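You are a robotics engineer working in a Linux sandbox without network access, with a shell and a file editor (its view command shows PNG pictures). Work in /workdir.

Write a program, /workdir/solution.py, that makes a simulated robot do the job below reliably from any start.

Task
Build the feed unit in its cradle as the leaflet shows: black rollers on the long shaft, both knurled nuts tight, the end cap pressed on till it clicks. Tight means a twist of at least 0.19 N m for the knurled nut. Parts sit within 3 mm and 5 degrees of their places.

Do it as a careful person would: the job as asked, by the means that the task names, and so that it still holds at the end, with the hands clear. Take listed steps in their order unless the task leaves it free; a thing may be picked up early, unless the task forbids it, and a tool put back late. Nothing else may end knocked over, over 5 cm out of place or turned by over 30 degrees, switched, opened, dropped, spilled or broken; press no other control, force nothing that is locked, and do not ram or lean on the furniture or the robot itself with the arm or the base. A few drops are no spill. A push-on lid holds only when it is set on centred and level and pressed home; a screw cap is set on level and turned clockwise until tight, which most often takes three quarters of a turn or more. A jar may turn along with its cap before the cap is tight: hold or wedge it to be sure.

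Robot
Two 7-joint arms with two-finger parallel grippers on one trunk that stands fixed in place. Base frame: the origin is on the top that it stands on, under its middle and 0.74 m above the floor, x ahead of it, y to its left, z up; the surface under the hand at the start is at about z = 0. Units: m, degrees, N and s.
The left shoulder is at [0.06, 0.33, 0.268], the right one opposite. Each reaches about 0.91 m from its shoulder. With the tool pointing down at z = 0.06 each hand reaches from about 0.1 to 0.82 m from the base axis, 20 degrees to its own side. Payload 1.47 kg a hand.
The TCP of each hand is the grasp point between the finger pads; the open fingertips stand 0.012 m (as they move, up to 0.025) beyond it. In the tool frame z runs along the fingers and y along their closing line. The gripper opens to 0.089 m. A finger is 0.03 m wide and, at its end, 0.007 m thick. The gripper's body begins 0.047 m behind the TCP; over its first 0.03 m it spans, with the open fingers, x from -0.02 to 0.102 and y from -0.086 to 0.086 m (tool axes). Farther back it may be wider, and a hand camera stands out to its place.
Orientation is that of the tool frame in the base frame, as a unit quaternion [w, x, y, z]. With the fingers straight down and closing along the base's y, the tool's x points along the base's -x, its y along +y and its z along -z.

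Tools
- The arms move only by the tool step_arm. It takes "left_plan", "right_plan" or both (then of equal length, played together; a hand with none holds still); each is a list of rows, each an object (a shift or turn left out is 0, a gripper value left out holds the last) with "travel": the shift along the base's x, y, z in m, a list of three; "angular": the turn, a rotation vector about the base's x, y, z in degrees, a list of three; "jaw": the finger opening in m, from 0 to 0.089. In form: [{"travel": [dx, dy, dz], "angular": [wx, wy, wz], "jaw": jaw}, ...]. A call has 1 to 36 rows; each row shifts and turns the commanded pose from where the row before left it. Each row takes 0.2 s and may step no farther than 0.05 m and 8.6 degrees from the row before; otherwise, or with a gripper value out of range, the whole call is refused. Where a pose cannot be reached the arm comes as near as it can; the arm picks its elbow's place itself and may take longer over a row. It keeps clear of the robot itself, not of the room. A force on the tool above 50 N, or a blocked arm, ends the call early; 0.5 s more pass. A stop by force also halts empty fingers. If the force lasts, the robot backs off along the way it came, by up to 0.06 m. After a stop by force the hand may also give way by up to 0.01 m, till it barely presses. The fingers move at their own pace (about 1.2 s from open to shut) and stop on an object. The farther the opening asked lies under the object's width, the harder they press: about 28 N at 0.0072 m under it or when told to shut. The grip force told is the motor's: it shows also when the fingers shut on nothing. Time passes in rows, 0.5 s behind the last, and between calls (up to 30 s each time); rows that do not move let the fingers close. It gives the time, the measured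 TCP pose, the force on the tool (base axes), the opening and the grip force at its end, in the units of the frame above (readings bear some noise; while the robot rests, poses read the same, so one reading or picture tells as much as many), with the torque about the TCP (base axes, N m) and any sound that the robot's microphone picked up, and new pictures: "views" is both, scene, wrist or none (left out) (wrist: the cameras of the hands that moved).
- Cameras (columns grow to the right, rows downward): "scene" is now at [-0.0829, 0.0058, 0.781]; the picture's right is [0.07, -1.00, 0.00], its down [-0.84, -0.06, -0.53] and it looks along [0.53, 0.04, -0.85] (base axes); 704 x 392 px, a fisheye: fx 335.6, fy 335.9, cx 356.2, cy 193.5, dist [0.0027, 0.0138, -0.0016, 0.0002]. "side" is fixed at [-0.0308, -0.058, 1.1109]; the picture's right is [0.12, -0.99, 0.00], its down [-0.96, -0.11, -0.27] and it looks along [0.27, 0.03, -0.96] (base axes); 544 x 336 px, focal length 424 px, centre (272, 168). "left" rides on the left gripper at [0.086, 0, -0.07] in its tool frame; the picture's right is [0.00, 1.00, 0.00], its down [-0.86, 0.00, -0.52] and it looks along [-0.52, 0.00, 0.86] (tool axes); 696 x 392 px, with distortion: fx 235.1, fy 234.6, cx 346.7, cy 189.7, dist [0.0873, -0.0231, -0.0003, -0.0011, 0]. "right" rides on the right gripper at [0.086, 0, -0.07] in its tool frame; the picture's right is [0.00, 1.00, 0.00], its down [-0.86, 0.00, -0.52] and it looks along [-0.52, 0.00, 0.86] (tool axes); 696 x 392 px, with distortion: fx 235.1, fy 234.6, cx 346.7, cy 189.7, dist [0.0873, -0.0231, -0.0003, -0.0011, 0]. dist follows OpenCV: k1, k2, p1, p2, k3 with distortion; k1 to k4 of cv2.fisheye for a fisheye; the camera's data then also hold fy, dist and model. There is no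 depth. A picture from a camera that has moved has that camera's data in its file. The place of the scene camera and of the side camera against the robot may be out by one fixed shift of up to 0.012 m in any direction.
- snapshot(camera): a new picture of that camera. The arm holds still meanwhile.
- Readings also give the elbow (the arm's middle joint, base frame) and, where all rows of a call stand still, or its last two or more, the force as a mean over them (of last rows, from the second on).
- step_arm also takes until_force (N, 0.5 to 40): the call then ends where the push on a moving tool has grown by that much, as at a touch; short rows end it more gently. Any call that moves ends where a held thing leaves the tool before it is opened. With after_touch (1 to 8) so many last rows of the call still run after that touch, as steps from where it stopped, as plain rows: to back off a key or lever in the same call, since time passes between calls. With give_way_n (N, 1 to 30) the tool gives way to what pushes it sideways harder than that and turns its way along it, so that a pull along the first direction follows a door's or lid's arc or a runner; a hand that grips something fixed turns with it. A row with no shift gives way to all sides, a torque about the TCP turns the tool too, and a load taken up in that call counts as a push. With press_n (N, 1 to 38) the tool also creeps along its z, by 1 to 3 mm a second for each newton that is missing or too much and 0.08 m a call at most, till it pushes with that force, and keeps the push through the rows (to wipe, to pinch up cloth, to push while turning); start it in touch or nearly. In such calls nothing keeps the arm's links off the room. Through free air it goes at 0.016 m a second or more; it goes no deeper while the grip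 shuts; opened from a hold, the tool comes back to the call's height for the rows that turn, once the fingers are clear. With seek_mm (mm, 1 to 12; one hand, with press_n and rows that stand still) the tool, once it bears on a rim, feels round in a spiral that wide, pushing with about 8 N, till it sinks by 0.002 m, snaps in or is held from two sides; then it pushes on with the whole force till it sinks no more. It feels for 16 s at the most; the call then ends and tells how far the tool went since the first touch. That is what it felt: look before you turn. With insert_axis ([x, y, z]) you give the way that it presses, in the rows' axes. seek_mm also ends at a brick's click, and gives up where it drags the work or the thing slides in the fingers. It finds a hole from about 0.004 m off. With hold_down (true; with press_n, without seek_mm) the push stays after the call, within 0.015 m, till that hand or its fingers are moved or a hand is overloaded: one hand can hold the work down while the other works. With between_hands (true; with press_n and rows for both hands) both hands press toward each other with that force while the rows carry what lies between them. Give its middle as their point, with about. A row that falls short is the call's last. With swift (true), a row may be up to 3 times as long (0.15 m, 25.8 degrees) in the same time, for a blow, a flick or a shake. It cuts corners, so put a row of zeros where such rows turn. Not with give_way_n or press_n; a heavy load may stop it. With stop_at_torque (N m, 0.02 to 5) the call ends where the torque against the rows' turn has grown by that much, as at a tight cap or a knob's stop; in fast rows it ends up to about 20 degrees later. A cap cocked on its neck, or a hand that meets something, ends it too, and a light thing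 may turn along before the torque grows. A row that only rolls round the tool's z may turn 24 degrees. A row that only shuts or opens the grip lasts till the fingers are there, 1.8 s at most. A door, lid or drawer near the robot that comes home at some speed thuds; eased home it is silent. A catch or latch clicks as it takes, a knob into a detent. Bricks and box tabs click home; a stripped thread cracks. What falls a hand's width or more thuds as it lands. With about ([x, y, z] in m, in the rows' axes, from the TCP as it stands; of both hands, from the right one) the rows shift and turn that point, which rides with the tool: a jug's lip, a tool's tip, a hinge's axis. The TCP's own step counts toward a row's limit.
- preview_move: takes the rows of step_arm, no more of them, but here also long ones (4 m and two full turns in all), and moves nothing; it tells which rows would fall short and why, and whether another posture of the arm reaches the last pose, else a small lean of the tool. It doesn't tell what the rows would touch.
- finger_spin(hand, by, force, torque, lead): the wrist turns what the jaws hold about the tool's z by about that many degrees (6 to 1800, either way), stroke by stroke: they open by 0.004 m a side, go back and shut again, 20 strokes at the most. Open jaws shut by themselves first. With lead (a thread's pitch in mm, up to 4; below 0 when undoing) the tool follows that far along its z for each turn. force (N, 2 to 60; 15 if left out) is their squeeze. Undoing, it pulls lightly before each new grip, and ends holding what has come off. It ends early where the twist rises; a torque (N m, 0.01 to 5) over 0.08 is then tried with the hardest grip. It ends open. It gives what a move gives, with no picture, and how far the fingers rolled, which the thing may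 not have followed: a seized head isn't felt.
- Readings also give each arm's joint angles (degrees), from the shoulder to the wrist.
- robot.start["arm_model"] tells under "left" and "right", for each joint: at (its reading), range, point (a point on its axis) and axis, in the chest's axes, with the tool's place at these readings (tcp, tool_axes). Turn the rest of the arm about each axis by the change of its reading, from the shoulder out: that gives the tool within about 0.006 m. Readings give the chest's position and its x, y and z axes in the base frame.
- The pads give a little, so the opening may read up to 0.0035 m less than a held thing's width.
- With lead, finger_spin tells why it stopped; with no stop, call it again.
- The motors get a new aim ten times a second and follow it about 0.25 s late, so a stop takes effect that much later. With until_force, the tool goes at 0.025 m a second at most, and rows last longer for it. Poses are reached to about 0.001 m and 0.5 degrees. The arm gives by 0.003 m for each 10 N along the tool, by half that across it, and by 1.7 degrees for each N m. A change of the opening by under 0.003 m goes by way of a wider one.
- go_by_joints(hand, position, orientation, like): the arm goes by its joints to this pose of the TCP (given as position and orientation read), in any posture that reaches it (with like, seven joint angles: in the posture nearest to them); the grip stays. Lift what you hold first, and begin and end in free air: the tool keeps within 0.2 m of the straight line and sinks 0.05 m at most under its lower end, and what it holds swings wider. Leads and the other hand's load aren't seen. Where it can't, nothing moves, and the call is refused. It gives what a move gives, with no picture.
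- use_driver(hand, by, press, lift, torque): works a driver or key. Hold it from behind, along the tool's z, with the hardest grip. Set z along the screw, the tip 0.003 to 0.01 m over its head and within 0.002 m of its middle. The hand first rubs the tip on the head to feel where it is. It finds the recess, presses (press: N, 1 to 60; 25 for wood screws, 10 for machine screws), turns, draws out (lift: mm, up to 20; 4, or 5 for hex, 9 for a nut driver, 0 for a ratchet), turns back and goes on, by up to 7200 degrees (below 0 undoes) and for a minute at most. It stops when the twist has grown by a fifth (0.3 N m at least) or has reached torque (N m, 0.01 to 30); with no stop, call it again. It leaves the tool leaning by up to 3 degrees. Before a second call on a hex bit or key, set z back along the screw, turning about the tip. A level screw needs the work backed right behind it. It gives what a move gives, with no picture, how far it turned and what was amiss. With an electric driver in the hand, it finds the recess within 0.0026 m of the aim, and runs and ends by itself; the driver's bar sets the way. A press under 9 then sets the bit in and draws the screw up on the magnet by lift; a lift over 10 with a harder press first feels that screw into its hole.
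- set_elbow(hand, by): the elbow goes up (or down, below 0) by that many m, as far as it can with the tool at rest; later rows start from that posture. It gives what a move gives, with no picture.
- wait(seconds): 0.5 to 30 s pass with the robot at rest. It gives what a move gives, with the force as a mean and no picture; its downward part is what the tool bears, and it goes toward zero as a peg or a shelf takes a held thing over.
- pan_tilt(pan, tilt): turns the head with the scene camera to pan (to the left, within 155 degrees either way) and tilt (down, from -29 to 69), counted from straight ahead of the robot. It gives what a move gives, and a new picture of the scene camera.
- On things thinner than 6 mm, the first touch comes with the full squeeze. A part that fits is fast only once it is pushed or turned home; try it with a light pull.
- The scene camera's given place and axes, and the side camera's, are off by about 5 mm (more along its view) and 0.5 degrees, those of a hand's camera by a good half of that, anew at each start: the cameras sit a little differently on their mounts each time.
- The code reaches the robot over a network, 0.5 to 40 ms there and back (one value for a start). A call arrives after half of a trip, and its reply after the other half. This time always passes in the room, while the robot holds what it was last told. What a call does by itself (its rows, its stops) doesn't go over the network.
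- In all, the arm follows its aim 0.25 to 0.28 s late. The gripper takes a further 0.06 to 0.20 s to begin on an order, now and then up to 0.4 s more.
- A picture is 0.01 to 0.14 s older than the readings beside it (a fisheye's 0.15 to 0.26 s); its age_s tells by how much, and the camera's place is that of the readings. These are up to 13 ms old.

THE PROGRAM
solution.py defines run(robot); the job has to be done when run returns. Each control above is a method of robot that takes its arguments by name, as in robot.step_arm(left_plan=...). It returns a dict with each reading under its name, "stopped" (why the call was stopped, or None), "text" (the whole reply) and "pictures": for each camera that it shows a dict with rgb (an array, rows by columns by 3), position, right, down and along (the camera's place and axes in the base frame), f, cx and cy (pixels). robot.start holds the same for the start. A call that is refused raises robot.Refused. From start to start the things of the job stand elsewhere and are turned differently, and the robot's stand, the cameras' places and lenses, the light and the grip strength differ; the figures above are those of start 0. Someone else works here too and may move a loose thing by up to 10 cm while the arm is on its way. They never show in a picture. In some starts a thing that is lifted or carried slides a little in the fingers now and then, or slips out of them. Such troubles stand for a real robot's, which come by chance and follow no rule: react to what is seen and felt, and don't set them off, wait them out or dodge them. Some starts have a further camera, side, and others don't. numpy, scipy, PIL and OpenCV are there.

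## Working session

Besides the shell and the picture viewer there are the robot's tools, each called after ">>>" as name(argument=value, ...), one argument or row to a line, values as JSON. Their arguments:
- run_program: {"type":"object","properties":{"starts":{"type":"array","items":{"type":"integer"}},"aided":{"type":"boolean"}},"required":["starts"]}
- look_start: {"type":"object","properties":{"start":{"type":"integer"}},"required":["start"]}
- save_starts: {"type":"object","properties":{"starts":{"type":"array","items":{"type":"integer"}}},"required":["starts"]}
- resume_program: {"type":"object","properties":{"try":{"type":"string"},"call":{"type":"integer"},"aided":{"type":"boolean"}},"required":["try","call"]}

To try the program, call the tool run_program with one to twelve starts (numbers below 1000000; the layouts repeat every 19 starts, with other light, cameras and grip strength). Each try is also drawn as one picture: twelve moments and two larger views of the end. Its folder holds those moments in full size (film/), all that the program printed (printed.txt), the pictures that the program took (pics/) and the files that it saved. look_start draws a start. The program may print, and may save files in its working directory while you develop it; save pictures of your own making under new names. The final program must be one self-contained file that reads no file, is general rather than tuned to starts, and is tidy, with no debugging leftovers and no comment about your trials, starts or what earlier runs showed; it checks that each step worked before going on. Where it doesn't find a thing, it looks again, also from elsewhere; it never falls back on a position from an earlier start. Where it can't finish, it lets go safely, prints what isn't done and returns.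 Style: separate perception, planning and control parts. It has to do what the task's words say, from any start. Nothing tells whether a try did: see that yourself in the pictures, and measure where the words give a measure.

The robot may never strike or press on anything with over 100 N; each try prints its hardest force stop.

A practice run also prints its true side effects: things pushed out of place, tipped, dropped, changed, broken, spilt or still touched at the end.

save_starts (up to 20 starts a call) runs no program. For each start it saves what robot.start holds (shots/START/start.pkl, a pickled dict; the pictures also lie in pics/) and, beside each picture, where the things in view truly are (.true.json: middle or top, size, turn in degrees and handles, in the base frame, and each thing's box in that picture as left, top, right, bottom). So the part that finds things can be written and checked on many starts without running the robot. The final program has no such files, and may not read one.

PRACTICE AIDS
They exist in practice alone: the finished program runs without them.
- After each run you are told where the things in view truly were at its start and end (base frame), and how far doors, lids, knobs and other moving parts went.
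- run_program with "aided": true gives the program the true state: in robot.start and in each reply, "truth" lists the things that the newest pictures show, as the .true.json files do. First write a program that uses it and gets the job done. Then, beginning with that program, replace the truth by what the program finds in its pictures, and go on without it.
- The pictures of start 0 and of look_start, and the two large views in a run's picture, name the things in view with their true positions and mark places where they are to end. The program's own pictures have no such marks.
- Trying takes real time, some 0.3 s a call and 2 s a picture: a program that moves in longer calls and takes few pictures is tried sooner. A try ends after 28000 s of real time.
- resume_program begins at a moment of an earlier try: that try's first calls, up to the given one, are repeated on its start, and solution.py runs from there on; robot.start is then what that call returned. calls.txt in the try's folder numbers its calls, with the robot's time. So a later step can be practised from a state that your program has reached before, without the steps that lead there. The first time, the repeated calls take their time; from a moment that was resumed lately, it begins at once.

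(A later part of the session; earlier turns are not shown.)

```bash
cd /workdir/dev/src; wc -l *; cat a_head.py b_see.py
```

```text
  131 a_head.py
  698 b_see.py
  552 c_plan.py
  543 d_act.py
 1924 total
"""Builds the feed unit in its cradle, step by step as its leaflet shows.

The file has four parts: the dimensions of the kit and the robot, perception (fitting the parts' outlines to the
hand cameras' pictures), planning (grasps, free spots and paths) and control (moves, fits and the order of the steps).
Lengths are in metres and angles in degrees, in the robot's base frame unless said otherwise.
"""
import contextlib
import copy
import functools
import itertools
from collections import namedtuple

import cv2
import numpy as np
from scipy.spatial.transform import Rotation

MM = 0.001
UP = np.array([0.0, 0.0, 1.0])
UPSIDE_DOWN = np.diag([-1.0, 1.0, -1.0])


# ======================================================================================================================
# Dimensions
# ======================================================================================================================

class Round:
    """A turned part: a stack of cylinders, each given as (radius, from height, to height) in mm, and its bore."""

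    def __init__(self, name, steps, bore=0.0, open_ends=2):
        self.name = name
        self.steps = np.array(steps) * MM
        self.bore = bore * MM
        self.radius = self.steps[:, 0].max()
        self.height = self.steps[-1, 2]
        self.size = max(self.height, 2 * self.radius)
        self.hull = np.array([(0, 0, z, radius) for radius, *ends in self.steps for z in ends])
        self.mouths = [0.0, self.height][:open_ends if bore else 0]
        self.slender = self.height > 8 * self.radius
        self.reversible = len(self.mouths) == 2 and self.steps[0, 0] == self.steps[-1, 0]
        self.tips_at = np.degrees(np.arctan2(self.steps[0, 0], 0.62 * self.height))


class Slab:
    """A flat part. Holes are (along, across, radius) and posts (along, across, top, radius), in mm."""

    def __init__(self, name, length, width, height, holes=(), posts=()):
        self.name = name
        self.length, self.width, self.height = length * MM, width * MM, height * MM
        self.holes = np.reshape(holes, (-1, 3)) * MM
        self.posts = np.reshape(posts, (-1, 4)) * MM
        self.size = np.hypot(self.length, self.width)
        self.radius = self.size / 2
        self.corners = np.array([[1, 1, 0], [-1, 1, 0], [-1, -1, 0], [1, -1, 0]]) * [self.length / 2, self.width / 2, 0]
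        self.hull = np.r_[[(x, y, z, 0) for x, y, _ in self.corners for z in (0, self.height)], self.posts]
        self.slender, self.reversible, self.tips_at = False, not posts, 38.0


BUSH = Round("flanged bush", [(6.7, 0, 10), (10, 10, 18)], 4.2)
SPACER = Round("spacer sleeve", [(8.5, 0, 12)], 5.4)
BLACK_ROLLER = Round("black roller", [(15, 0, 20)], 5.2)
WHITE_ROLLER = Round("white roller", [(15, 0, 20)], 5.2)
NUT = Round("knurled nut", [(8, 0, 5), (13, 5, 14)], 4.0)
PULLEY = Round("belt pulley", [(18, 0, 3), (14.5, 3, 11), (18, 11, 14)], 4.2)
CAP = Round("end cap", [(8.1, 0, 14)], 4.1, open_ends=1)
LONG_SHAFT = Round("long shaft", [(4, 0, 17), (5, 17, 83), (4, 83, 126.5)])
SHORT_SHAFT = Round("short shaft", [(4, 0, 17), (5, 17, 83), (4, 83, 102)])
FRAME = Slab("lower frame", 150, 44, 11.6, [(-15.5, 0, 7), (15.5, 0, 7)], [(-60, 0, 108, 6), (60, 0, 108, 6)])
PLATE = Slab("top plate", 150, 44, 10, [(-15.5, 0, 7), (15.5, 0, 7), (-60, 0, 4.3), (60, 0, 4.3)])
CRADLE = Slab("cradle", 199.5, 75.5, 8, [(a, b, 4.4) for a in (-92, 92) for b in (-29, 29)],
              [(way * a, b, 16, 4) for way in (-1, 1) for a in range(48, 80, 6) for b in (-26, 26)])
HOLDER = Slab("shaft holder", 88, 36, 22)
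BLOCK = Slab("bush block", 76, 76, 12, [(a, b, 7) for a in (-22.5, 22.5) for b in (-22.5, 22.5)])
ROD_END = Round("end of a shaft or post", [(4, 0, 10)])
SMALL_PARTS = BUSH, SPACER, BLACK_ROLLER, WHITE_ROLLER, NUT, PULLEY, CAP
LEAFLET_WIDTH, LEAFLET_HEIGHT, LEAFLET_LEAN = 0.43, 0.255, 0.62
CRADLE_COLOUR = np.array([150.0, 181.0, 169.0])
HOLDER_SOCKET, HOLDER_FLOOR, POST_SHOULDER = 24 * MM, 5 * MM, 87 * MM
MOUNT_SPREAD = np.array([2.7, 2.7, 5, 4, 4, 4])  # how a hand camera's seat varies, in mm and milliradians
NUT_PITCH_MM, NUT_TORQUE = 1.25, 0.28
LIKENESS_OF_SEAT = {FRAME: 0.16, BUSH: 0.09, CAP: 0.08}  # how much of a part's outline its empty place has too
UNFASTENED_LIFT = {NUT: 7.5 * MM, CAP: 2 * MM}

# The leaflet's steps. Each part goes to a place along the cradle (to the left of its middle). Its underside first
# meets something at the height "entry", can catch for the last time at "catch" and is home at "seat".
Step = namedtuple("Step", "kind along entry catch seat")
STEPS = [Step(kind, *np.array(lengths) * MM) for kind, *lengths in [
    (FRAME, 0, 15.5, 15.5, 8),
    (BUSH, 15.5, 20, 20, 10), (BUSH, -15.5, 20, 20, 10),
    (LONG_SHAFT, 15.5, 28, 28, 10), (SHORT_SHAFT, -15.5, 28, 28, 10),
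    (SPACER, 15.5, 136.5, 93, 28), (SPACER, -15.5, 112, 93, 28),
    (BLACK_ROLLER, 15.5, 136.5, 93, 40), (WHITE_ROLLER, -15.5, 112, 93, 40),
    (SPACER, 15.5, 136.5, 93, 60), (SPACER, -15.5, 112, 93, 60),
    (BLACK_ROLLER, 15.5, 136.5, 93, 72), (WHITE_ROLLER, -15.5, 112, 93, 72),
    (PLATE, 0, 136.5, 105, 95),
    (BUSH, 15.5, 136.5, 105, 95), (BUSH, -15.5, 112, 105, 95),
    (NUT, 60, 116, 116, 105), (NUT, -60, 116, 116, 105),
    (PULLEY, 15.5, 136.5, 136.5, 113),
    (CAP, 15.5, 136.5, 136.5, 127.7)]]


def turn_z(angle):
    cos, sin = np.cos(np.radians(angle)), np.sin(np.radians(angle))
    return np.array([[cos, -sin, 0], [sin, cos, 0], [0, 0, 1]])


def turn_y(angle):
    cos, sin = np.cos(np.radians(angle)), np.sin(np.radians(angle))
    return np.array([[cos, 0, sin], [0, 1, 0], [-sin, 0, cos]])


def heading(vector):
    return np.degrees(np.arctan2(vector[1], vector[0]))


def wrap(angle, period=360):
    return (angle + period / 2) % period - period / 2


def unit(vectors):
    return vectors / (np.linalg.norm(vectors, axis=-1, keepdims=True) + 1e-12)


def apart(a, b):
    """The distance between two points as seen from above."""
    return np.hypot(a[0] - b[0], a[1] - b[1])


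def at_height(point, z):
    return np.array([point[0], point[1], z])


# ======================================================================================================================
# Perception
# ======================================================================================================================

class Thing:
    """A part and its pose: the middle of its underside and its axes."""

    def __init__(self, kind, place, axes=np.eye(3), score=0.0):
        self.kind, self.place, self.axes, self.score = kind, np.array(place, float), axes, score

    @property
    def yaw(self):
        return heading(self.axes[:, 0])

    @classmethod
    def centred(cls, kind, middle, axes, score=0.0):
        return cls(kind, middle - axes[:, 2] * kind.height / 2, axes, score)

    @property
    def middle(self):
        return self.point(up=self.kind.height / 2)

    @property
    def lean(self):
        return float(np.degrees(np.arccos(np.clip(self.axes[2, 2], -1, 1))))

    def extent(self):
        """The heights of the lowest and the highest point."""
        heights = self.place[2] + self.kind.hull[:, :3] @ self.axes[2]
        spread = self.kind.hull[:, 3] * np.hypot(*self.axes[:2, 2])
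        return (heights - spread).min(), (heights + spread).max()

    def point(self, along=0.0, across=0.0, up=0.0):
        return self.place + self.axes @ [along, across, up]

    def moved(self, dx=0.0, dy=0.0, dyaw=0.0):
        return Thing(self.kind, self.place + [dx, dy, 0], turn_z(dyaw) @ self.axes if dyaw else self.axes, self.score)


def edge_field(rgb):
    """For each pixel a complex number: the strength of the edge there, from 0 to 1, at twice its normal's angle."""
    dx, dy = (cv2.Sobel(rgb, cv2.CV_32F, *order) / 4 for order in ((1, 0), (0, 1)))
    xx, yy, xy = (np.einsum("ijk,ijk->ij", a, b) for a, b in ((dx, dx), (dy, dy), (dx, dy)))
    return (xx - yy + 2j * xy) / (xx + yy + 12 ** 2)


class View:
    """A hand camera's picture."""

    def __init__(self, picture, mount=np.zeros(6), gains=np.ones(3)):
        self.raw = picture["rgb"]
        u, _, vt = np.linalg.svd(np.array([picture["right"], picture["down"], picture["along"]], float).T)
        self.stated = np.array(picture["position"], float), u @ vt
        self.focal = np.array([picture["f"], picture.get("fy", picture["f"])])
        self.centre = np.array([picture["cx"], picture["cy"]])
        self.distortion = np.array(picture.get("dist", np.zeros(5)), float)
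        self.rgb = self.eye = self.axes = self.earlier = None
        self.remount(mount)
        self.balance(gains)

    def balance(self, gains):
        self.rgb = np.minimum(self.raw * gains, 255).astype(np.float32)

    def remount(self, mount):
        """Corrects the camera's stated pose by a shift and a turn in its own axes."""
        eye, axes = self.stated
        self.eye, self.axes = eye + axes @ mount[:3], axes @ Rotation.from_rotvec(mount[3:]).as_matrix()

    def project(self, points):
        local = (np.asarray(points) - self.eye) @ self.axes
        depth = np.maximum(local[..., 2], 1e-3)
        x, y = local[..., 0] / depth, local[..., 1] / depth
        k1, k2, p1, p2, k3 = self.distortion
        r2 = np.minimum(x * x + y * y, 3.0)
        gain = 1 + r2 * (k1 + r2 * (k2 + r2 * k3))
        bent = np.stack([x * gain + 2 * p1 * x * y + p2 * (r2 + 2 * x * x),
                         y * gain + 2 * p2 * x * y + p1 * (r2 + 2 * y * y)], -1)
        return bent * self.focal + self.centre

    def shows(self, points, past_fingers=True):
        """Which points lie in the picture and, if asked, clear of the open fingers."""
        pixels = self.project(points)
        inside = np.all((pixels > 3) & (pixels < np.array(self.rgb.shape[1::-1]) - 4), axis=-1)
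        x, y = np.moveaxis((pixels - self.centre) / self.focal, -1, 0)
        fingers = (y > 0.12) & (abs(x) > 0.34) & (abs(x) < 0.50 + 0.9 * y) | (y > 0.75)
        return inside & ~fingers if past_fingers else inside

    def overlooks(self, points):
        """Which points show steeply enough from above to be judged."""
        rays = np.asarray(points) - self.eye
        return self.shows(points) & (np.linalg.norm(rays[..., :2], axis=-1) < -1.3 * rays[..., 2])

    def changes(self):
        """From 0 to 1 for each pixel: how much it differs from an earlier view from the same place, if there is one."""
        if self.earlier is None:
            return np.ones(self.rgb.shape[:2], np.float32)
        now, then = (np.log(cv2.GaussianBlur(view.rgb, (0, 0), 0.8) + 20) for view in (self, self.earlier))
        then, square = then + np.median(now - then, axis=(0, 1)), np.ones((5, 5))
        beyond = np.maximum(now - cv2.dilate(then, square), cv2.erode(then, square) - now).max(axis=-1)
        return cv2.dilate(np.clip(beyond / 0.12 - 0.4, 0, 1), square, iterations=2)

    def features(self):
        """For each pixel that has changed: its edge (two numbers) and how much it looks like bright steel."""
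        edges = (edge_field(self.rgb) + edge_field(self.hues.rgb)) / 2
        steel = np.maximum(self.rgb.min(axis=-1) - 1.5 * np.ptp(self.rgb, axis=-1), 0) / 255
        return np.dstack([edges.real, edges.imag, steel]) * self.changes[..., None]

    def hues(self):
        """The same view with the brightness taken out, so that gleams and shadows make no edges."""
        view = copy.copy(self)
        smooth = cv2.GaussianBlur(self.rgb, (0, 0), 0.6) + 8
        view.rgb = 300 * smooth / smooth.sum(axis=-1, keepdims=True)
        return view

    def sample(self, pixels):
        grid = pixels.reshape(-1, pixels.shape[-2], 2).astype(np.float32)
        values = cv2.remap(self.rgb, grid, None, cv2.INTER_CUBIC, borderMode=cv2.BORDER_REPLICATE)
        return values.reshape(pixels.shape[:-1] + (3,))

    def colours(self, points):
        return self.sample(self.project(points))

    def normals(self, points, tangents):
        along = unit(self.project(points + 1e-4 * tangents) - self.project(points))
        return np.stack([along[..., 1], -along[..., 0]], -1)

    def nearest_edges(self, points, tangents, reach):
        """For each outline point, the strongest edge within reach pixels across it: pixel, normal and strength."""
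        pixels, normals = self.project(points), self.normals(points, tangents)
        offsets = np.arange(-reach - 1.0, reach + 1.01, 0.25)
        profile = self.sample(pixels[:, None] + offsets[:, None] * normals[:, None])
        step = np.linalg.norm(profile[:, 6:] - profile[:, :-6], axis=-1)
        before, here, after, offsets = step[:, :-2], step[:, 1:-1], step[:, 2:], offsets[4:-4]
        peaks = here * ((here >= before) & (here > after))
        best = np.arange(len(points)), np.argmax(peaks * np.exp(-0.5 * (offsets / reach) ** 2), axis=1)
        bend = np.maximum(2 * here[best] - before[best] - after[best], 1e-6)
        found = offsets[best[1]] + np.clip(0.125 * (after[best] - before[best]) / bend, -0.125, 0.125)
        return pixels + found[:, None] * normals, normals, peaks[best]

    def edge_support(self, points, tangents):
        """From 0 to 1 for each outline point: how clearly an edge runs through it in the outline's direction."""
        pixels, normals = self.project(points), self.normals(points, tangents)
        along = normals[..., ::-1] * [1, -1]
        across_step, along_step = (np.linalg.norm(self.sample(pixels + d) - self.sample(pixels - d), axis=-1)
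                                   for d in (normals, along))
        return np.maximum(across_step - along_step, 0) / (across_step + 12)


def circle(radius, z=0.0, count=40, x=0.0, y=0.0):
    """Points and tangents of a level circle."""
    angles = np.linspace(0, 2 * np.pi, count, endpoint=False)
    cos, sin, zero = np.cos(angles), np.sin(angles), np.zeros(count)
    return np.stack([x + radius * cos, y + radius * sin, zero + z], 1), np.stack([-sin, cos, zero], 1)


def line(start, end, spacing):
    """Points and tangents of a straight edge."""
    start, end = np.array(start, float), np.array(end, float)
    count = max(1, int(np.linalg.norm(end - start) / spacing))
    return start + np.outer((np.arange(count) + 0.5) / count, end - start), np.tile(unit(end - start), (count, 1))


def joined(pieces):
    return tuple(np.concatenate(column) for column in zip(*pieces))


def flanks(radius, low, high, eye, spacing, x=0.0):
    """The two side edges of an upright cylinder as seen from eye."""
    side = radius * unit(np.array([-eye[1], eye[0] - x, 0.0]))
    return [line(sign * side + [x, 0, low], sign * side + [x, 0, high], spacing) for sign in (1, -1)]


def round_outline(kind, eye):
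    """The edges of a turned part that show from eye, in the part's own frame."""
    points, tangents = joined([rims(kind)] + [edge for step in kind.steps for edge in flanks(*step, eye, 2 * MM)])
< truncated lines 315-568 >
...g's outline (rows) when it is shifted to each of the middles."""
    centre, shown = things[0].middle, view.shows(middles)
    if not shown.any():
        return np.zeros((len(things), len(middles))), shown
    pixel = (centre - view.eye) @ view.axes[:, 2] / view.focal[0]
    scale = min(1.0, 1.4 * pixel / cell)
    margin = 2 + int(0.8 * things[0].kind.size * scale / pixel)
    pixels = np.round((view.project(np.where(shown[:, None], middles, middles[shown][0])) + 0.5) * scale - 0.5).astype(int)
    (left, top), (right, bottom) = pixels.min(axis=0), pixels.max(axis=0) + 2 * margin + 1
    field = cv2.resize(view.features, None, fx=scale, fy=scale, interpolation=cv2.INTER_AREA)
    field = np.pad(field, ((margin, margin + 1), (margin, margin + 1), (0, 0)))[top:bottom, left:right]
    responses = []
    for thing in things:
        points, tangents = in_base(thing, outline(thing, view))
        x, y = view.normals(points, tangents).T
        weights = np.c_[x * x - y * y, 2 * x * y, 0 * x] / len(points)
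        if thing.kind.slender:
            axis = line(thing.place, thing.point(up=thing.kind.height), 2 * MM)[0]
            aside = 8 * MM * unit(np.cross(thing.axes[:, 2], centre - view.eye))
            points = np.concatenate([points, axis, axis + aside, axis - aside])
            weights = np.concatenate([weights, np.outer(np.repeat([0.6, -0.3, -0.3], len(axis)) / len(axis), [0, 0, 1])])
        columns, rows = np.clip(np.round((view.project(points) - view.project(centre)) * scale), -margin, margin).T
        stencil = np.zeros((2 * margin + 1, 2 * margin + 1, 3), np.float32)
        np.add.at(stencil, (margin + rows.astype(int), margin + columns.astype(int)), weights)
        response = cv2.matchTemplate(field, stencil, cv2.TM_CCORR)
        responses.append(response[pixels[:, 1] - top, pixels[:, 0] - left] * shown)
    return np.array(responses), shown


def likely_poses(kind, views, middles, cell, axes, floors):
    """A part's best pose for each set of axes, best first. floors: how high it could rest at each of the middles."""
    things = [Thing.centred(kind, middles.mean(axis=0), attitude) for attitude in axes]
    total, seen = map(sum, zip(*(outline_responses(things, view, middles, cell) for view in views)))
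    gaps = middles[:, 2] - np.array([thing.middle[2] - thing.extent()[0] for thing in things])[:, None]
    slack = 1.5 * MM + cell / 2
    scores = total / (seen + 1) * ((gaps > -slack) & (gaps < floors(middles) + slack))
    return [Thing.centred(kind, middles[scores[best].argmax()], axes[best], scores[best].max())
            for best in np.argsort(-scores.max(axis=1))[:20]]


def fit_tumbled(thing, views, floors):
    """Refines a part's whole pose, and marks it down for the views that show another colour."""
    def pose_of(values):
        turn = Rotation.from_rotvec(np.r_[values[3:], 0][:3] * 2 * MM / kind.size).as_matrix()
        return Thing.centred(kind, thing.middle + values[:3] * MM, thing.axes @ turn)

    kind, views = thing.kind, [view for view in views if view.shows(thing.middle)]
    if len(views) < 2:
        return pose_of(np.zeros(5))
    fitted = fit_pose(views + [view.hues for view in views], pose_of, 5 if isinstance(kind, Round) else 6)
    if not -2.5 * MM < fitted.extent()[0] < floors(fitted.middle[None])[0] + 3.5 * MM:
        fitted.score *= 0.7 * (floors(fitted.middle[None])[0] >= 0)
    radius, low, high = max(kind.steps, key=lambda step: step[0]) if isinstance(kind, Round) else (kind.width / 2, 0, kind.height)
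    surface = joined([circle(0.8 * radius, z, 16) for z in np.linspace(low, high, 4)])
    around = Thing(None, fitted.middle), circle(kind.size + 20 * MM)
    shade = 1.0 if kind in (BLACK_ROLLER, WHITE_ROLLER) else 0.6
    fitted.score *= 0.3 + 0.7 * np.sqrt(np.mean([
        is_colour_of(kind, median_colour(view, fitted, surface), shade * median_colour(view, *around)) for view in views]))
    return fitted


def fit_shaft(rough, views, floors):
    """Refines a lying shaft's rough pose, and settles which end is which."""
    kind, cell = rough.kind, 1.5 * MM
    axes = rough.axes @ attitudes([0], np.arange(-9, 10, 1.5), np.arange(-4.5, 5, 1.5))
    middles = rough.middle + lattice([-6 * cell, -4 * cell, -12 * cell], [6 * cell, 4 * cell, 12 * cell], cell) @ rough.axes.T
    best = max((fit_tumbled(thing, views, floors) for way in (axes, axes @ UPSIDE_DOWN)
                for thing in likely_poses(kind, views, middles, cell, way, floors)[:3]), key=lambda thing: thing.score)
    either_way = [Thing.centred(kind, best.middle + slide * best.axes[:, 2], way, best.score)
                  for way in (best.axes, best.axes @ UPSIDE_DOWN) for slide in np.arange(-3, 3.1, 0.25) * MM]
    return max(either_way, key=lambda thing: sum(support(thing, view) for view in views))


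def examine(guess, views, floors):
    """How a part lies near a guess at it, from close views that stand round it."""
    kind, cell = guess.kind, min(guess.kind.size / 20, 4 * MM)
    span = [0.4 * kind.size + 4 * MM] * 2 + [0.015]
    axes = directions(5, 25) if kind.slender else directions(15)
    if isinstance(kind, Slab):
        span, axes = 0.032, attitudes(guess.yaw + np.arange(-8, 9, 4), range(-32, 33, 8), range(-120, 121, 20))
    rough = likely_poses(kind, views, lattice(guess.middle - span, guess.middle + span, cell), cell, axes, floors)
    if kind.slender:
        found = [fit_shaft(thing, views, floors) for thing in best_apart(rough)[:3]]
    else:
        found = [fit_tumbled(thing, views, floors) for thing in [guess] + rough[:12]]
    return max(found, key=lambda thing: thing.score)


def find_tumbled(kind, views, middle, half, floors):
    """Guesses at where a part lies, any way up, within half of middle; the likeliest first."""
    tile, cell = 0.08, max(2 * MM, kind.size / 35)
    axes = directions(4, 0)[:45] if kind.slender else directions(20, 0) + directions(45)
    if isinstance(kind, Slab):
        axes = attitudes(range(0, 180, 5), [0], (0, 100, -100) if kind is FRAME else (0, 50, -50))
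    found = []
    for x, y in lattice(np.subtract(middle[:2], half) + tile / 2, np.add(middle[:2], half), tile):
        low, high = np.array([x - tile / 2, y - tile / 2, 4 * MM]), np.array([x + tile / 2, y + tile / 2, 4 * MM])
        high[2] += floors(lattice(low, high, 0.01)).max(initial=0) + np.clip(kind.radius, 10 * MM, 35 * MM)
        over = sorted((view for view in views if view.overlooks(np.array([x, y, 0]))),
                      key=lambda view: np.linalg.norm(view.eye - [x, y, 0]))[:4]
        if len(over) > 1:
            for rough in best_apart(likely_poses(kind, over, lattice(low, high, cell), cell, axes, floors))[:3]:
                if rough.score > 0.04:
                    found.append(fit_tumbled(rough, over, floors))
                    found[-1].score = np.sqrt(found[-1].score * rough.score)
    return best_apart(found)


def upright_support(views, foot, radius, low, high):
    """From 0 to 1: how clearly the views show the sides of an upright rod between two heights."""
    supports = []
    for view in views:
        points, tangents = joined(flanks(radius, low, high, view.eye - foot, 2 * MM))
        if view.shows(foot + points).all():
            supports.append(view.edge_support(foot + points, tangents).mean())
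    return np.mean(supports) if supports else 0.0


def frame_or_plate(thing, views):
    """The lower frame and the top plate share their outline; one has posts where the other has holes."""
    views = [view for view in views if view.overlooks(thing.place)]
    posts = np.mean([upright_support(views, thing.point(along), 4 * MM, 88 * MM, top) for along, _, top, _ in FRAME.posts])
    mouths = in_base(thing, joined([circle(radius, PLATE.height, 24, along) for along, _, radius in PLATE.holes[2:]]))
    holes = np.mean(np.concatenate([view.edge_support(*mouths)[view.shows(mouths[0])] for view in views]))
    thing.kind = FRAME if posts > holes - 0.25 else PLATE
    return thing


def shafts_in(holder, views):
    """The shafts that stand in the holder."""
    shafts = []
    for foot in (holder.point(way * HOLDER_SOCKET, 0, HOLDER_FLOOR) for way in (1, -1)):
        body = upright_support(views, foot, SHORT_SHAFT.radius, 25 * MM, 80 * MM)
        top = upright_support(views, foot, ROD_END.radius, SHORT_SHAFT.height + 6 * MM, LONG_SHAFT.height)
        if body > 0.25:
            shafts.append(Thing(LONG_SHAFT if top > 0.55 * body else SHORT_SHAFT, foot, score=body))
    return shafts


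def find_leaflet(views, cradle):
    """The middle of the leaflet's lower edge: where the bench behind the cradle gives way to pale card."""
    def paleness(inside, outside):
        steps = [np.tanh((view.colours(inside) - view.colours(outside)).mean(-1) / 40) * view.shows(inside)
                 for view in views]
        return np.mean(steps, axis=(0, 2))

    axes = turn_z(wrap(cradle.yaw - 90, 180))
    ahead, left, _ = axes.T
    starts = cradle.place + np.outer(np.arange(0.10, 0.36, 2 * MM), ahead)
    edge = starts[:, None] + np.outer(np.linspace(-0.15, 0.15, 40), left)
    start = starts[np.argmax(paleness(edge + 3 * MM * ahead, edge - 4 * MM * ahead))]
    middles = start + np.outer(np.arange(-0.2, 0.2, 2 * MM), left)
    slope = middles[:, None] + np.outer(np.linspace(0.005, 0.12, 30), UP + LEAFLET_LEAN * ahead)
    sides = sum(paleness(slope + way * (LEAFLET_WIDTH / 2 - 3 * MM), slope + way * (LEAFLET_WIDTH / 2 + 5 * MM))
                for way in (left, -left))
    return Thing(None, middles[np.argmax(sides)], axes)


def calibrate(views, near):
    """Finds how a camera sits on its mount from the cradle's outline in its views.

    Gives the mount, the cradle and the views that show it, or None if fewer than two do.
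    """
    def remount(mount):
        for view in views:
            view.remount(mount)

    def sightings(mount):
        remount(mount)
        return {view: seeming for view in views if view.overlooks(near) for seeming in find_slabs([view], CRADLE, near, 0.05)[:1]}

    def cradle_for(values):
        remount(values[:6] * MM)
        return Thing(CRADLE, at_height(values[6:8] * MM, 0), turn_z(values[8]))

    def misfit(values):
        cradle = cradle_for(values)
        return np.concatenate([match(cradle) for match in matches] + 250 * [values[:6] / MOUNT_SPREAD / 25])

    guesses = [np.array([0, 0, forward * MM, 0, 0, 0]) for forward in (0, -7, 7, -14, 14)]
    for _ in range(2):
        mount, seen = max(((guess, sightings(guess)) for guess in guesses),
                          key=lambda pair: sum(seeming.score for seeming in pair[1].values()))
        if len(seen) < 2:
            return None
        first = next(iter(seen.values()))
        solution = np.r_[mount / MM, first.place[:2] / MM, first.yaw]
        seen = {view: seeming.moved(dyaw=180 * (abs(wrap(seeming.yaw - first.yaw)) > 90)) for view, seeming in seen.items()}
        remount(mount)
        for reach in (3, 2, 1.5, 1.5):
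            matches = [match_edges(seeming, view, reach) for view, seeming in seen.items()]
            solution = robust_step(misfit, solution, 0.15 * reach)
            seen = dict.fromkeys(seen, cradle_for(solution))
        guesses = [solution[:6] * MM]
    return guesses[0], cradle_for(solution), list(seen)


def at_rest(thing):
    """A fallen part's pose with the noise taken out: on the bench, and upright or level, where it nearly is."""
    kind, axes, lean = thing.kind, thing.axes, thing.lean
    if kind.reversible and lean > 90:
        axes, lean = axes @ UPSIDE_DOWN, 180 - lean
    if isinstance(kind, Round):
        nearly = abs(wrap(lean, 180)) < 14 or abs(axes[2, 2]) * kind.size < 3 * MM
        axes = turn_z(heading(axes[:, 2])) @ turn_y(90 * round(lean / 90) if nearly else lean)
    elif np.ptp(kind.corners @ axes[2]) < 5 * MM:
        axes = turn_z(thing.yaw)
    thing = Thing.centred(kind, thing.middle, axes, thing.score)
    if thing.extent()[0] < 3.5 * MM:
        thing.place[2] -= thing.extent()[0]
    return thing


class Bench:
    """What is known to stand on the bench: fixtures and other people's things, the unit so far, and loose parts."""

    SPREAD = 0.36, 0.44

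    def __init__(self, cradle):
        self.cradle = cradle if cradle.axes[1, 0] > 0 else cradle.moved(dyaw=180)
        self.fixtures, self.built, self.loose = [self.cradle], [], []

    @property
    def things(self):
        return self.fixtures + self.built + self.loose

    def in_place(self, step):
        return Thing(step.kind, self.cradle.point(step.along, 0, step.seat), self.cradle.axes)

    def lacks(self, kind):
        return sum(step.kind is kind for step in STEPS[len(self.built):]) > sum(part.kind is kind for part in self.loose)

    @property
    def lacking(self):
        return [kind for kind in dict.fromkeys(step.kind for step in STEPS) if self.lacks(kind)]

    def is_new(self, thing):
        """Whether a thing stands where nothing is known to be."""
        def covers(known):
            along, across, _ = np.abs((thing.middle - known.point(0 if known.kind else 0.1)) @ known.axes)
            if known.kind is None:
                return along < 0.1 and across < LEAFLET_WIDTH / 2
            if isinstance(known.kind, Slab):
                return known.kind is not HOLDER and along < known.kind.length / 2 and across < known.kind.width / 2
            return apart(thing.middle, known.middle) < 0.012

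        return not any(covers(known) for known in self.things)

    def update(self, views):
        """Renews the fixtures and forgets the parts that are gone. Gives the upright parts that are new, best first."""
        middle = self.cradle.place
        holders = find_slabs(views, HOLDER, middle, self.SPREAD) + [old for old in self.fixtures if old.kind is HOLDER]
        holders = [(shafts_in(holder, views), holder) for holder in filter(self.is_new, holders)]
        shafts, holder = max(holders, key=lambda pair: sum(shaft.score for shaft in pair[0]), default=([], None))
        fixtures = [find_leaflet(views, self.cradle)] + find_slabs(views, BLOCK, middle, self.SPREAD)[:1] + [holder] * bool(shafts)
        self.fixtures = fixtures + [old for old in self.fixtures if all(old.kind is not new.kind for new in fixtures)]
        found = (shafts + find_round_parts(views, middle, self.SPREAD)
                 + [frame_or_plate(slab, views) for slab in find_slabs(views, PLATE, middle, self.SPREAD)])

        def still_there(part):
            seen = shafts if part.kind.slender else [judged(part, views)]
            return any(other.score > 0.22 and apart(other.place, part.place) < 4 * MM for other in seen)

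        self.loose = [part for part in self.loose if part.lean > 1 or part.place[2] > HOLDER_FLOOR + MM
                      or sum(view.overlooks(part.place) for view in views) < 3 or still_there(part)]
        return sorted(filter(self.is_new, found), key=lambda part: 4 * max(0, apart(part.place, middle) - 0.36) - part.score)
```

```bash
cd /workdir/dev/src; sed -n 180,440p b_see.py
```

```text
    radius, low, high = (kind.steps + 0.5 * MM * np.array([-1, 1, -1])).T[..., None]
    square, mixed = np.sum(rays[:, :2] ** 2, axis=1), np.sum(rays[:, :2] * points[:, :2], axis=1)
    root = np.sqrt(np.maximum(mixed ** 2 - square * (np.sum(points[:, :2] ** 2, axis=1) - radius ** 2), 0))
    ends = (np.array([low, high]) - points[:, 2]) / rays[:, 2]
    enters = np.maximum(np.maximum((-mixed - root) / square, ends.min(axis=0)), 0)
    visible = np.all(np.minimum((root - mixed) / square, ends.max(axis=0)) <= enters, axis=0)
    return points[visible], tangents[visible]


@functools.lru_cache(maxsize=None)
def rims(kind):
    """The round edges of a turned part: its bore's mouths and its outer corners."""
    chamfer = 0.2 * MM
    pieces = [circle(kind.bore, z, 24) for z in kind.mouths]
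    radii = np.r_[0, kind.steps[:, 0], 0]
    for below, above, (radius, low, high) in zip(radii, radii[2:], kind.steps):
        pieces += [circle(radius - chamfer, z, 36)
                   for z, next_radius in ((low + chamfer, below), (high - chamfer, above)) if next_radius < radius]
    return joined(pieces)


def slab_outline(kind, eye):
    """The edges of a flat part that show from eye, in the part's own frame."""
    near, far = (kind.height, 0.0) if eye[2] > 0 else (0.0, kind.height)
    pieces = [circle(radius, near, 24, x, y) for x, y, radius in kind.holes]
    for start, end in zip(kind.corners, np.roll(kind.corners, -1, axis=0)):
        pieces.append(line(start + near * UP, end + near * UP, 4 * MM))
        middle = (start + end) / 2
        if (eye - middle) @ unit(middle) > 0.3 * abs(eye[2]):
            pieces.append(line(start + far * UP, end + far * UP, 8 * MM))
    return joined(pieces)


def post_outline(eye):
    """The sides of the lower frame's posts as far as its base does not hide them from eye."""
    points, tangents = joined([edge for along, _, _, radius in FRAME.posts
                               for edge in flanks(radius, FRAME.height, POST_SHOULDER, eye, 4 * MM, along)])
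    crossings = points + (eye - points) * points[:, 2:] / np.maximum(points[:, 2:] - eye[2], 1e-6)
    visible = (eye[2] > 0) | np.any(abs(crossings[:, :2]) > FRAME.corners[0, :2], axis=1)
    return points[visible], tangents[visible]


def outline(thing, view):
    """A thing's visible edges in its own frame."""
    eye = (view.eye - thing.place) @ thing.axes
    edges = (round_outline if isinstance(thing.kind, Round) else slab_outline)(thing.kind, eye)
    return joined([edges, post_outline(eye)]) if thing.kind is FRAME and thing.lean > 3 else edges


def in_base(thing, edges):
    return thing.place + edges[0] @ thing.axes.T, edges[1] @ thing.axes.T


def match_edges(thing, view, reach, past_fingers=True):
    """Pairs a thing's outline with edges in the picture. Gives a function from a pose to the misfits in pixels."""
    edges = outline(thing, view)
    points, tangents = in_base(thing, edges)
    found, normals, strength = view.nearest_edges(points, tangents, reach)
    weights = strength / (strength + 20) * view.shows(points, past_fingers)
    return lambda posed: weights * np.sum((view.project(in_base(posed, edges)[0]) - found) * normals, axis=1)


def robust_step(misfit, values, tolerance):
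    """One linearised step towards the values with the least misfit, giving little weight to outliers."""
    errors = misfit(values)
    slopes = np.stack([(misfit(values + nudge) - errors) / 0.02 for nudge in 0.02 * np.eye(len(values))], 1)
    step = np.zeros(len(values))
    for scale in tolerance * np.array([8, 4, 2, 1, 1, 1]):
        weighted = slopes.T / (1 + ((errors + slopes @ step) / scale) ** 2)
        step = -np.linalg.solve(weighted @ slopes + 0.01 * np.eye(len(values)), weighted @ errors)
    return values + step


def fit_pose(views, pose_of, freedoms, reaches=(3, 2, 1.5), past_fingers=True):
    """Adjusts the values that pose_of turns into a Thing (in mm or degrees) until its outline lies on edges."""
    values = np.zeros(freedoms)
    for reach in reaches:
        misfits = [match_edges(pose_of(values), view, reach, past_fingers) for view in views]
        values = robust_step(lambda v: np.concatenate([misfit(pose_of(v)) for misfit in misfits]), values, 0.15 * reach)
    thing = pose_of(values)
    thing.score = np.mean([agreement(thing, view, past_fingers) for view in views])
    return thing


def agreement(thing, view, past_fingers=True):
    """From 0 to 1: how much of a thing's outline the picture bears out. Edges of one direction alone count for little."""
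    points, tangents = in_base(thing, outline(thing, view))
    shown = view.shows(points, past_fingers)
    found, normals, strength = view.nearest_edges(points, tangents, 1.5)
    close = np.exp(-0.5 * np.sum((found - view.project(points)) ** 2, axis=1)) * (strength > 0)
    borne = np.linalg.det(normals.T * (close * view.edge_support(points, tangents) * shown) @ normals)
    return float(np.sqrt(abs(borne) / (np.linalg.det(normals.T @ normals) + 1e-6)) / max(shown.mean(), 0.7))


def support(thing, view, shifts=np.zeros(3)):
    """From 0 to 1, for each of the shifts: how clearly edges run along the thing's outline when it is shifted so."""
    points, tangents = in_base(thing, outline(thing, view))
    return view.edge_support(points + shifts[..., None, :], tangents).mean(axis=-1)


def fit_on_table(thing, views, **options):
    """Refines where a thing stands, keeping its height."""
    if isinstance(thing.kind, Round):
        return fit_pose(views, lambda v: thing.moved(*v * MM), 2, **options)
    return fit_pose(views, lambda v: thing.moved(v[0] * MM, v[1] * MM, v[2]), 3, **options)


def seen_close(thing, view, reach=3 * MM):
    """Where a thing that is at or between the fingers shows, within reach of where it is thought to be."""
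    shifts = lattice([-reach, -reach, 0], [reach, reach, 0], reach / 6)
    best = shifts[np.argmax(support(thing, view, shifts))]
    return fit_on_table(thing.moved(*best[:2]), [view], reaches=(2, 1.5), past_fingers=False)


def seen_at_seat(thing, view):
    """How well a view from across the cradle bears out a part in the unit. A bare bush has much a spacer's outline."""
    kind, seen = thing.kind, seen_close(thing, view, 1.5 * MM)
    if kind is SPACER:
        ring = thing.place + circle((kind.radius + kind.bore) / 2, kind.height)[0]
        face = np.median(view.colours(ring[(ring - thing.place) @ at_height(view.eye - thing.place, 0) > 0]), axis=0) + 1
        seen.score *= not is_colour_of(BUSH, face, face)
    return (seen.score - LIKENESS_OF_SEAT.get(kind, 0)) * (apart(seen.place, thing.place) < 3.5 * MM)


class EdgeMap:
    """The edges that several views show on the level plane at height z, as seen from straight above.

    Edges that truly lie on the plane add up over the views while all others wash out.
    """

    def __init__(self, views, z, cell, middle, half):
        counts = [cv2.getOptimalDFTSize(int(2 * h / cell)) for h in np.broadcast_to(half, 2)]
        ticks = [centre + cell * (np.arange(count) - count / 2) for centre, count in zip(middle, counts)]
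        self.points, self.cell = np.stack(np.meshgrid(*ticks, z), -1)[:, :, 0].astype(np.float32), cell
        total, seen = 0, 0
        for view in views:
            valid = view.overlooks(self.points)
            total, seen = total + valid * edge_field(view.colours(self.points)), seen + valid
        self.spectrum = np.fft.fft2(total / np.maximum(seen, 1))

    def response(self, points, tangents):
        """For each cell, how well the edges round it follow this level outline."""
        stencil = np.zeros(self.spectrum.shape, complex)
        columns, rows = np.round(points[:, :2] / self.cell).astype(int).T
        np.add.at(stencil, (rows, columns), (tangents[:, 1] - 1j * tangents[:, 0]) ** 2 / len(points))
        return np.fft.ifft2(self.spectrum * np.conj(np.fft.fft2(stencil))).real

    @staticmethod
    def peaks(response, least, count):
        tops = np.argwhere((response == cv2.dilate(response, np.ones((11, 11)))) & (response > least))
        return sorted(map(tuple, tops), key=lambda cell: -response[cell])[:count]


def median_colour(view, thing, edges):
    return np.median(view.colours(in_base(thing, edges)[0]), axis=0) + 1


def colour_gains(views, cradle):
    """The gains that take a camera's colour cast and dimness away, as judged by the cradle in its views."""
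    gains = CRADLE_COLOUR / np.median([median_colour(view, cradle, circle(0.4 * CRADLE.width, CRADLE.height))
                                       for view in views], axis=0)
    return gains / min(gains.min(), 1)


def is_colour_of(kind, face, bench):
    """Whether a part of this kind could have that colour, judged against the bench where lightness matters."""
    light, green, blue = face.mean() / bench.mean(), face[1] / face[0], face[2] / face[0]
    grey = 0.83 < green < 1.15 and 0.72 < blue < 1.25
    pale = light > 1.25 or face.mean() > 215
    return {FRAME: green > 1.25, PLATE: green > 1.25,
            BUSH: green < 0.9 and green - blue > 0.15,
            PULLEY: green - blue > 0.1,
            CAP: green < 0.82 and green - blue < 0.15,
            BLACK_ROLLER: grey and not pale,
            WHITE_ROLLER: grey and pale}.get(kind, grey and light > 0.65)


def colour_fits(thing, view):
    """Whether the top of an upright thing has its kind's colour, and a dark bore where there should be one."""
    kind = thing.kind
    bench = median_colour(view, thing, circle(kind.radius + 15 * MM))
    if isinstance(kind, Slab):
        face = median_colour(view, thing, circle(0.4 * kind.width, kind.height))
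        greener = face[1] / face[0] - bench[1] / bench[0]
        return face.mean() < 1.1 * bench.mean() and face[1] < 1.2 * face[0] if kind in (HOLDER, BLOCK) else greener > 0.1
    face = median_colour(view, thing, circle((kind.radius + kind.bore) / 2, kind.height))
    hollow = median_colour(view, thing, circle(kind.bore / 2.5, kind.height)).mean() < 0.8 * face.mean()
    return is_colour_of(kind, face, bench) and (kind is WHITE_ROLLER or hollow == (kind.height in kind.mouths))


def judged(thing, views):
    """Refines a candidate in the views that overlook it, and scores it by the better half of them."""
    views = [view for view in views if view.overlooks(thing.point(up=thing.kind.height))]
    fitting = [view for view in views if colour_fits(thing, view)]
    if not fitting:
        return Thing(thing.kind, thing.place, thing.axes)
    thing = fit_on_table(thing, fitting)
    scores = sorted((agreement(thing, view) * (1 if view in fitting else 0.4) for view in views), reverse=True)
    thing.score = np.mean(scores[:len(views) // 2 + 1])
    return thing


def best_apart(things):
    """The things, best first, without those that overlap a better one."""
    kept = []
    for thing in sorted(things, key=lambda t: -t.score):
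        if all(apart(thing.place, other.place) > 0.8 * min(thing.kind.radius + other.kind.radius, 0.05) for other in kept):
            kept.append(thing)
    return kept


def find_round_parts(views, middle, half, kinds=SMALL_PARTS):
    """The small parts that stand upright on the bench within half of middle."""
    found = []
    for height in {kind.height for kind in kinds}:
        edges = EdgeMap(views, height - 0.3 * MM, 1.2 * MM, middle, half)
        for kind in (kind for kind in kinds if kind.height == height):
            face = [circle(kind.radius, count=120)] + [circle(kind.bore, count=80)] * (kind.height in kind.mouths)
            found += [judged(Thing(kind, at_height(edges.points[cell], 0)), views)
                      for cell in edges.peaks(edges.response(*joined(face)), 0.2, 16)]
    return best_apart(thing for thing in found if thing.score > 0.28)


def find_slabs(views, kind, middle, half):
    """The flat parts of one kind that lie on the bench within half of middle."""
    edges = EdgeMap(views, kind.height, 2.5 * MM, middle, np.add(half, kind.radius))
    points, tangents = slab_outline(kind, UP)
    turns = [turn_z(yaw) for yaw in np.arange(0, 180, 2.5)]
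    responses = np.array([edges.response(points @ turn.T, tangents @ turn.T) for turn in turns])
    best_turn = responses.argmax(axis=0)
    found = [judged(Thing(kind, at_height(edges.points[cell], 0), turns[best_turn[cell]]), views)
             for cell in edges.peaks(responses.max(axis=0), 0.25, 16 if kind is HOLDER else 6)]
    return best_apart(thing for thing in found if thing.score > (0.3 if kind in (HOLDER, BLOCK) else 0.36))


def attitudes(yaws, pitches, rolls=(0,)):
    """Sets of axes for all combinations of the angles."""
    return list(Rotation.from_euler("ZYX", list(itertools.product(yaws, pitches, rolls)), degrees=True).as_matrix())


def directions(step, steepest=90):
    """Sets of axes whose third ones are about step degrees apart, up to steepest degrees above and below the level."""
    rises = np.linspace(-steepest, steepest, 1 + 2 * round(steepest / step))
    return [turn_z(yaw) @ turn_y(90 - rise) for rise in rises
            for yaw in np.linspace(0, 360, 1 + int(359 / step * np.cos(np.radians(rise))), endpoint=False)]


def lattice(low, high, cell):
    return np.stack(np.meshgrid(*(np.arange(a, b + cell / 2, cell) for a, b in zip(low, high))), -1).reshape(-1, len(low))


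def outline_responses(things, view, middles, cell):
    """How well the picture bears out each thing's outline (rows) when it is shifted to each of the middles."""
    centre, shown = things[0].middle, view.shows(middles)
    if not shown.any():
        return np.zeros((len(things), len(middles))), shown
    pixel = (centre - view.eye) @ view.axes[:, 2] / view.focal[0]
    scale = min(1.0, 1.4 * pixel / cell)
    margin = 2 + int(0.8 * things[0].kind.size * scale / pixel)
    pixels = np.round((view.project(np.where(shown[:, None], middles, middles[shown][0])) + 0.5) * scale - 0.5).astype(int)
    (left, top), (right, bottom) = pixels.min(axis=0), pixels.max(axis=0) + 2 * margin + 1
```

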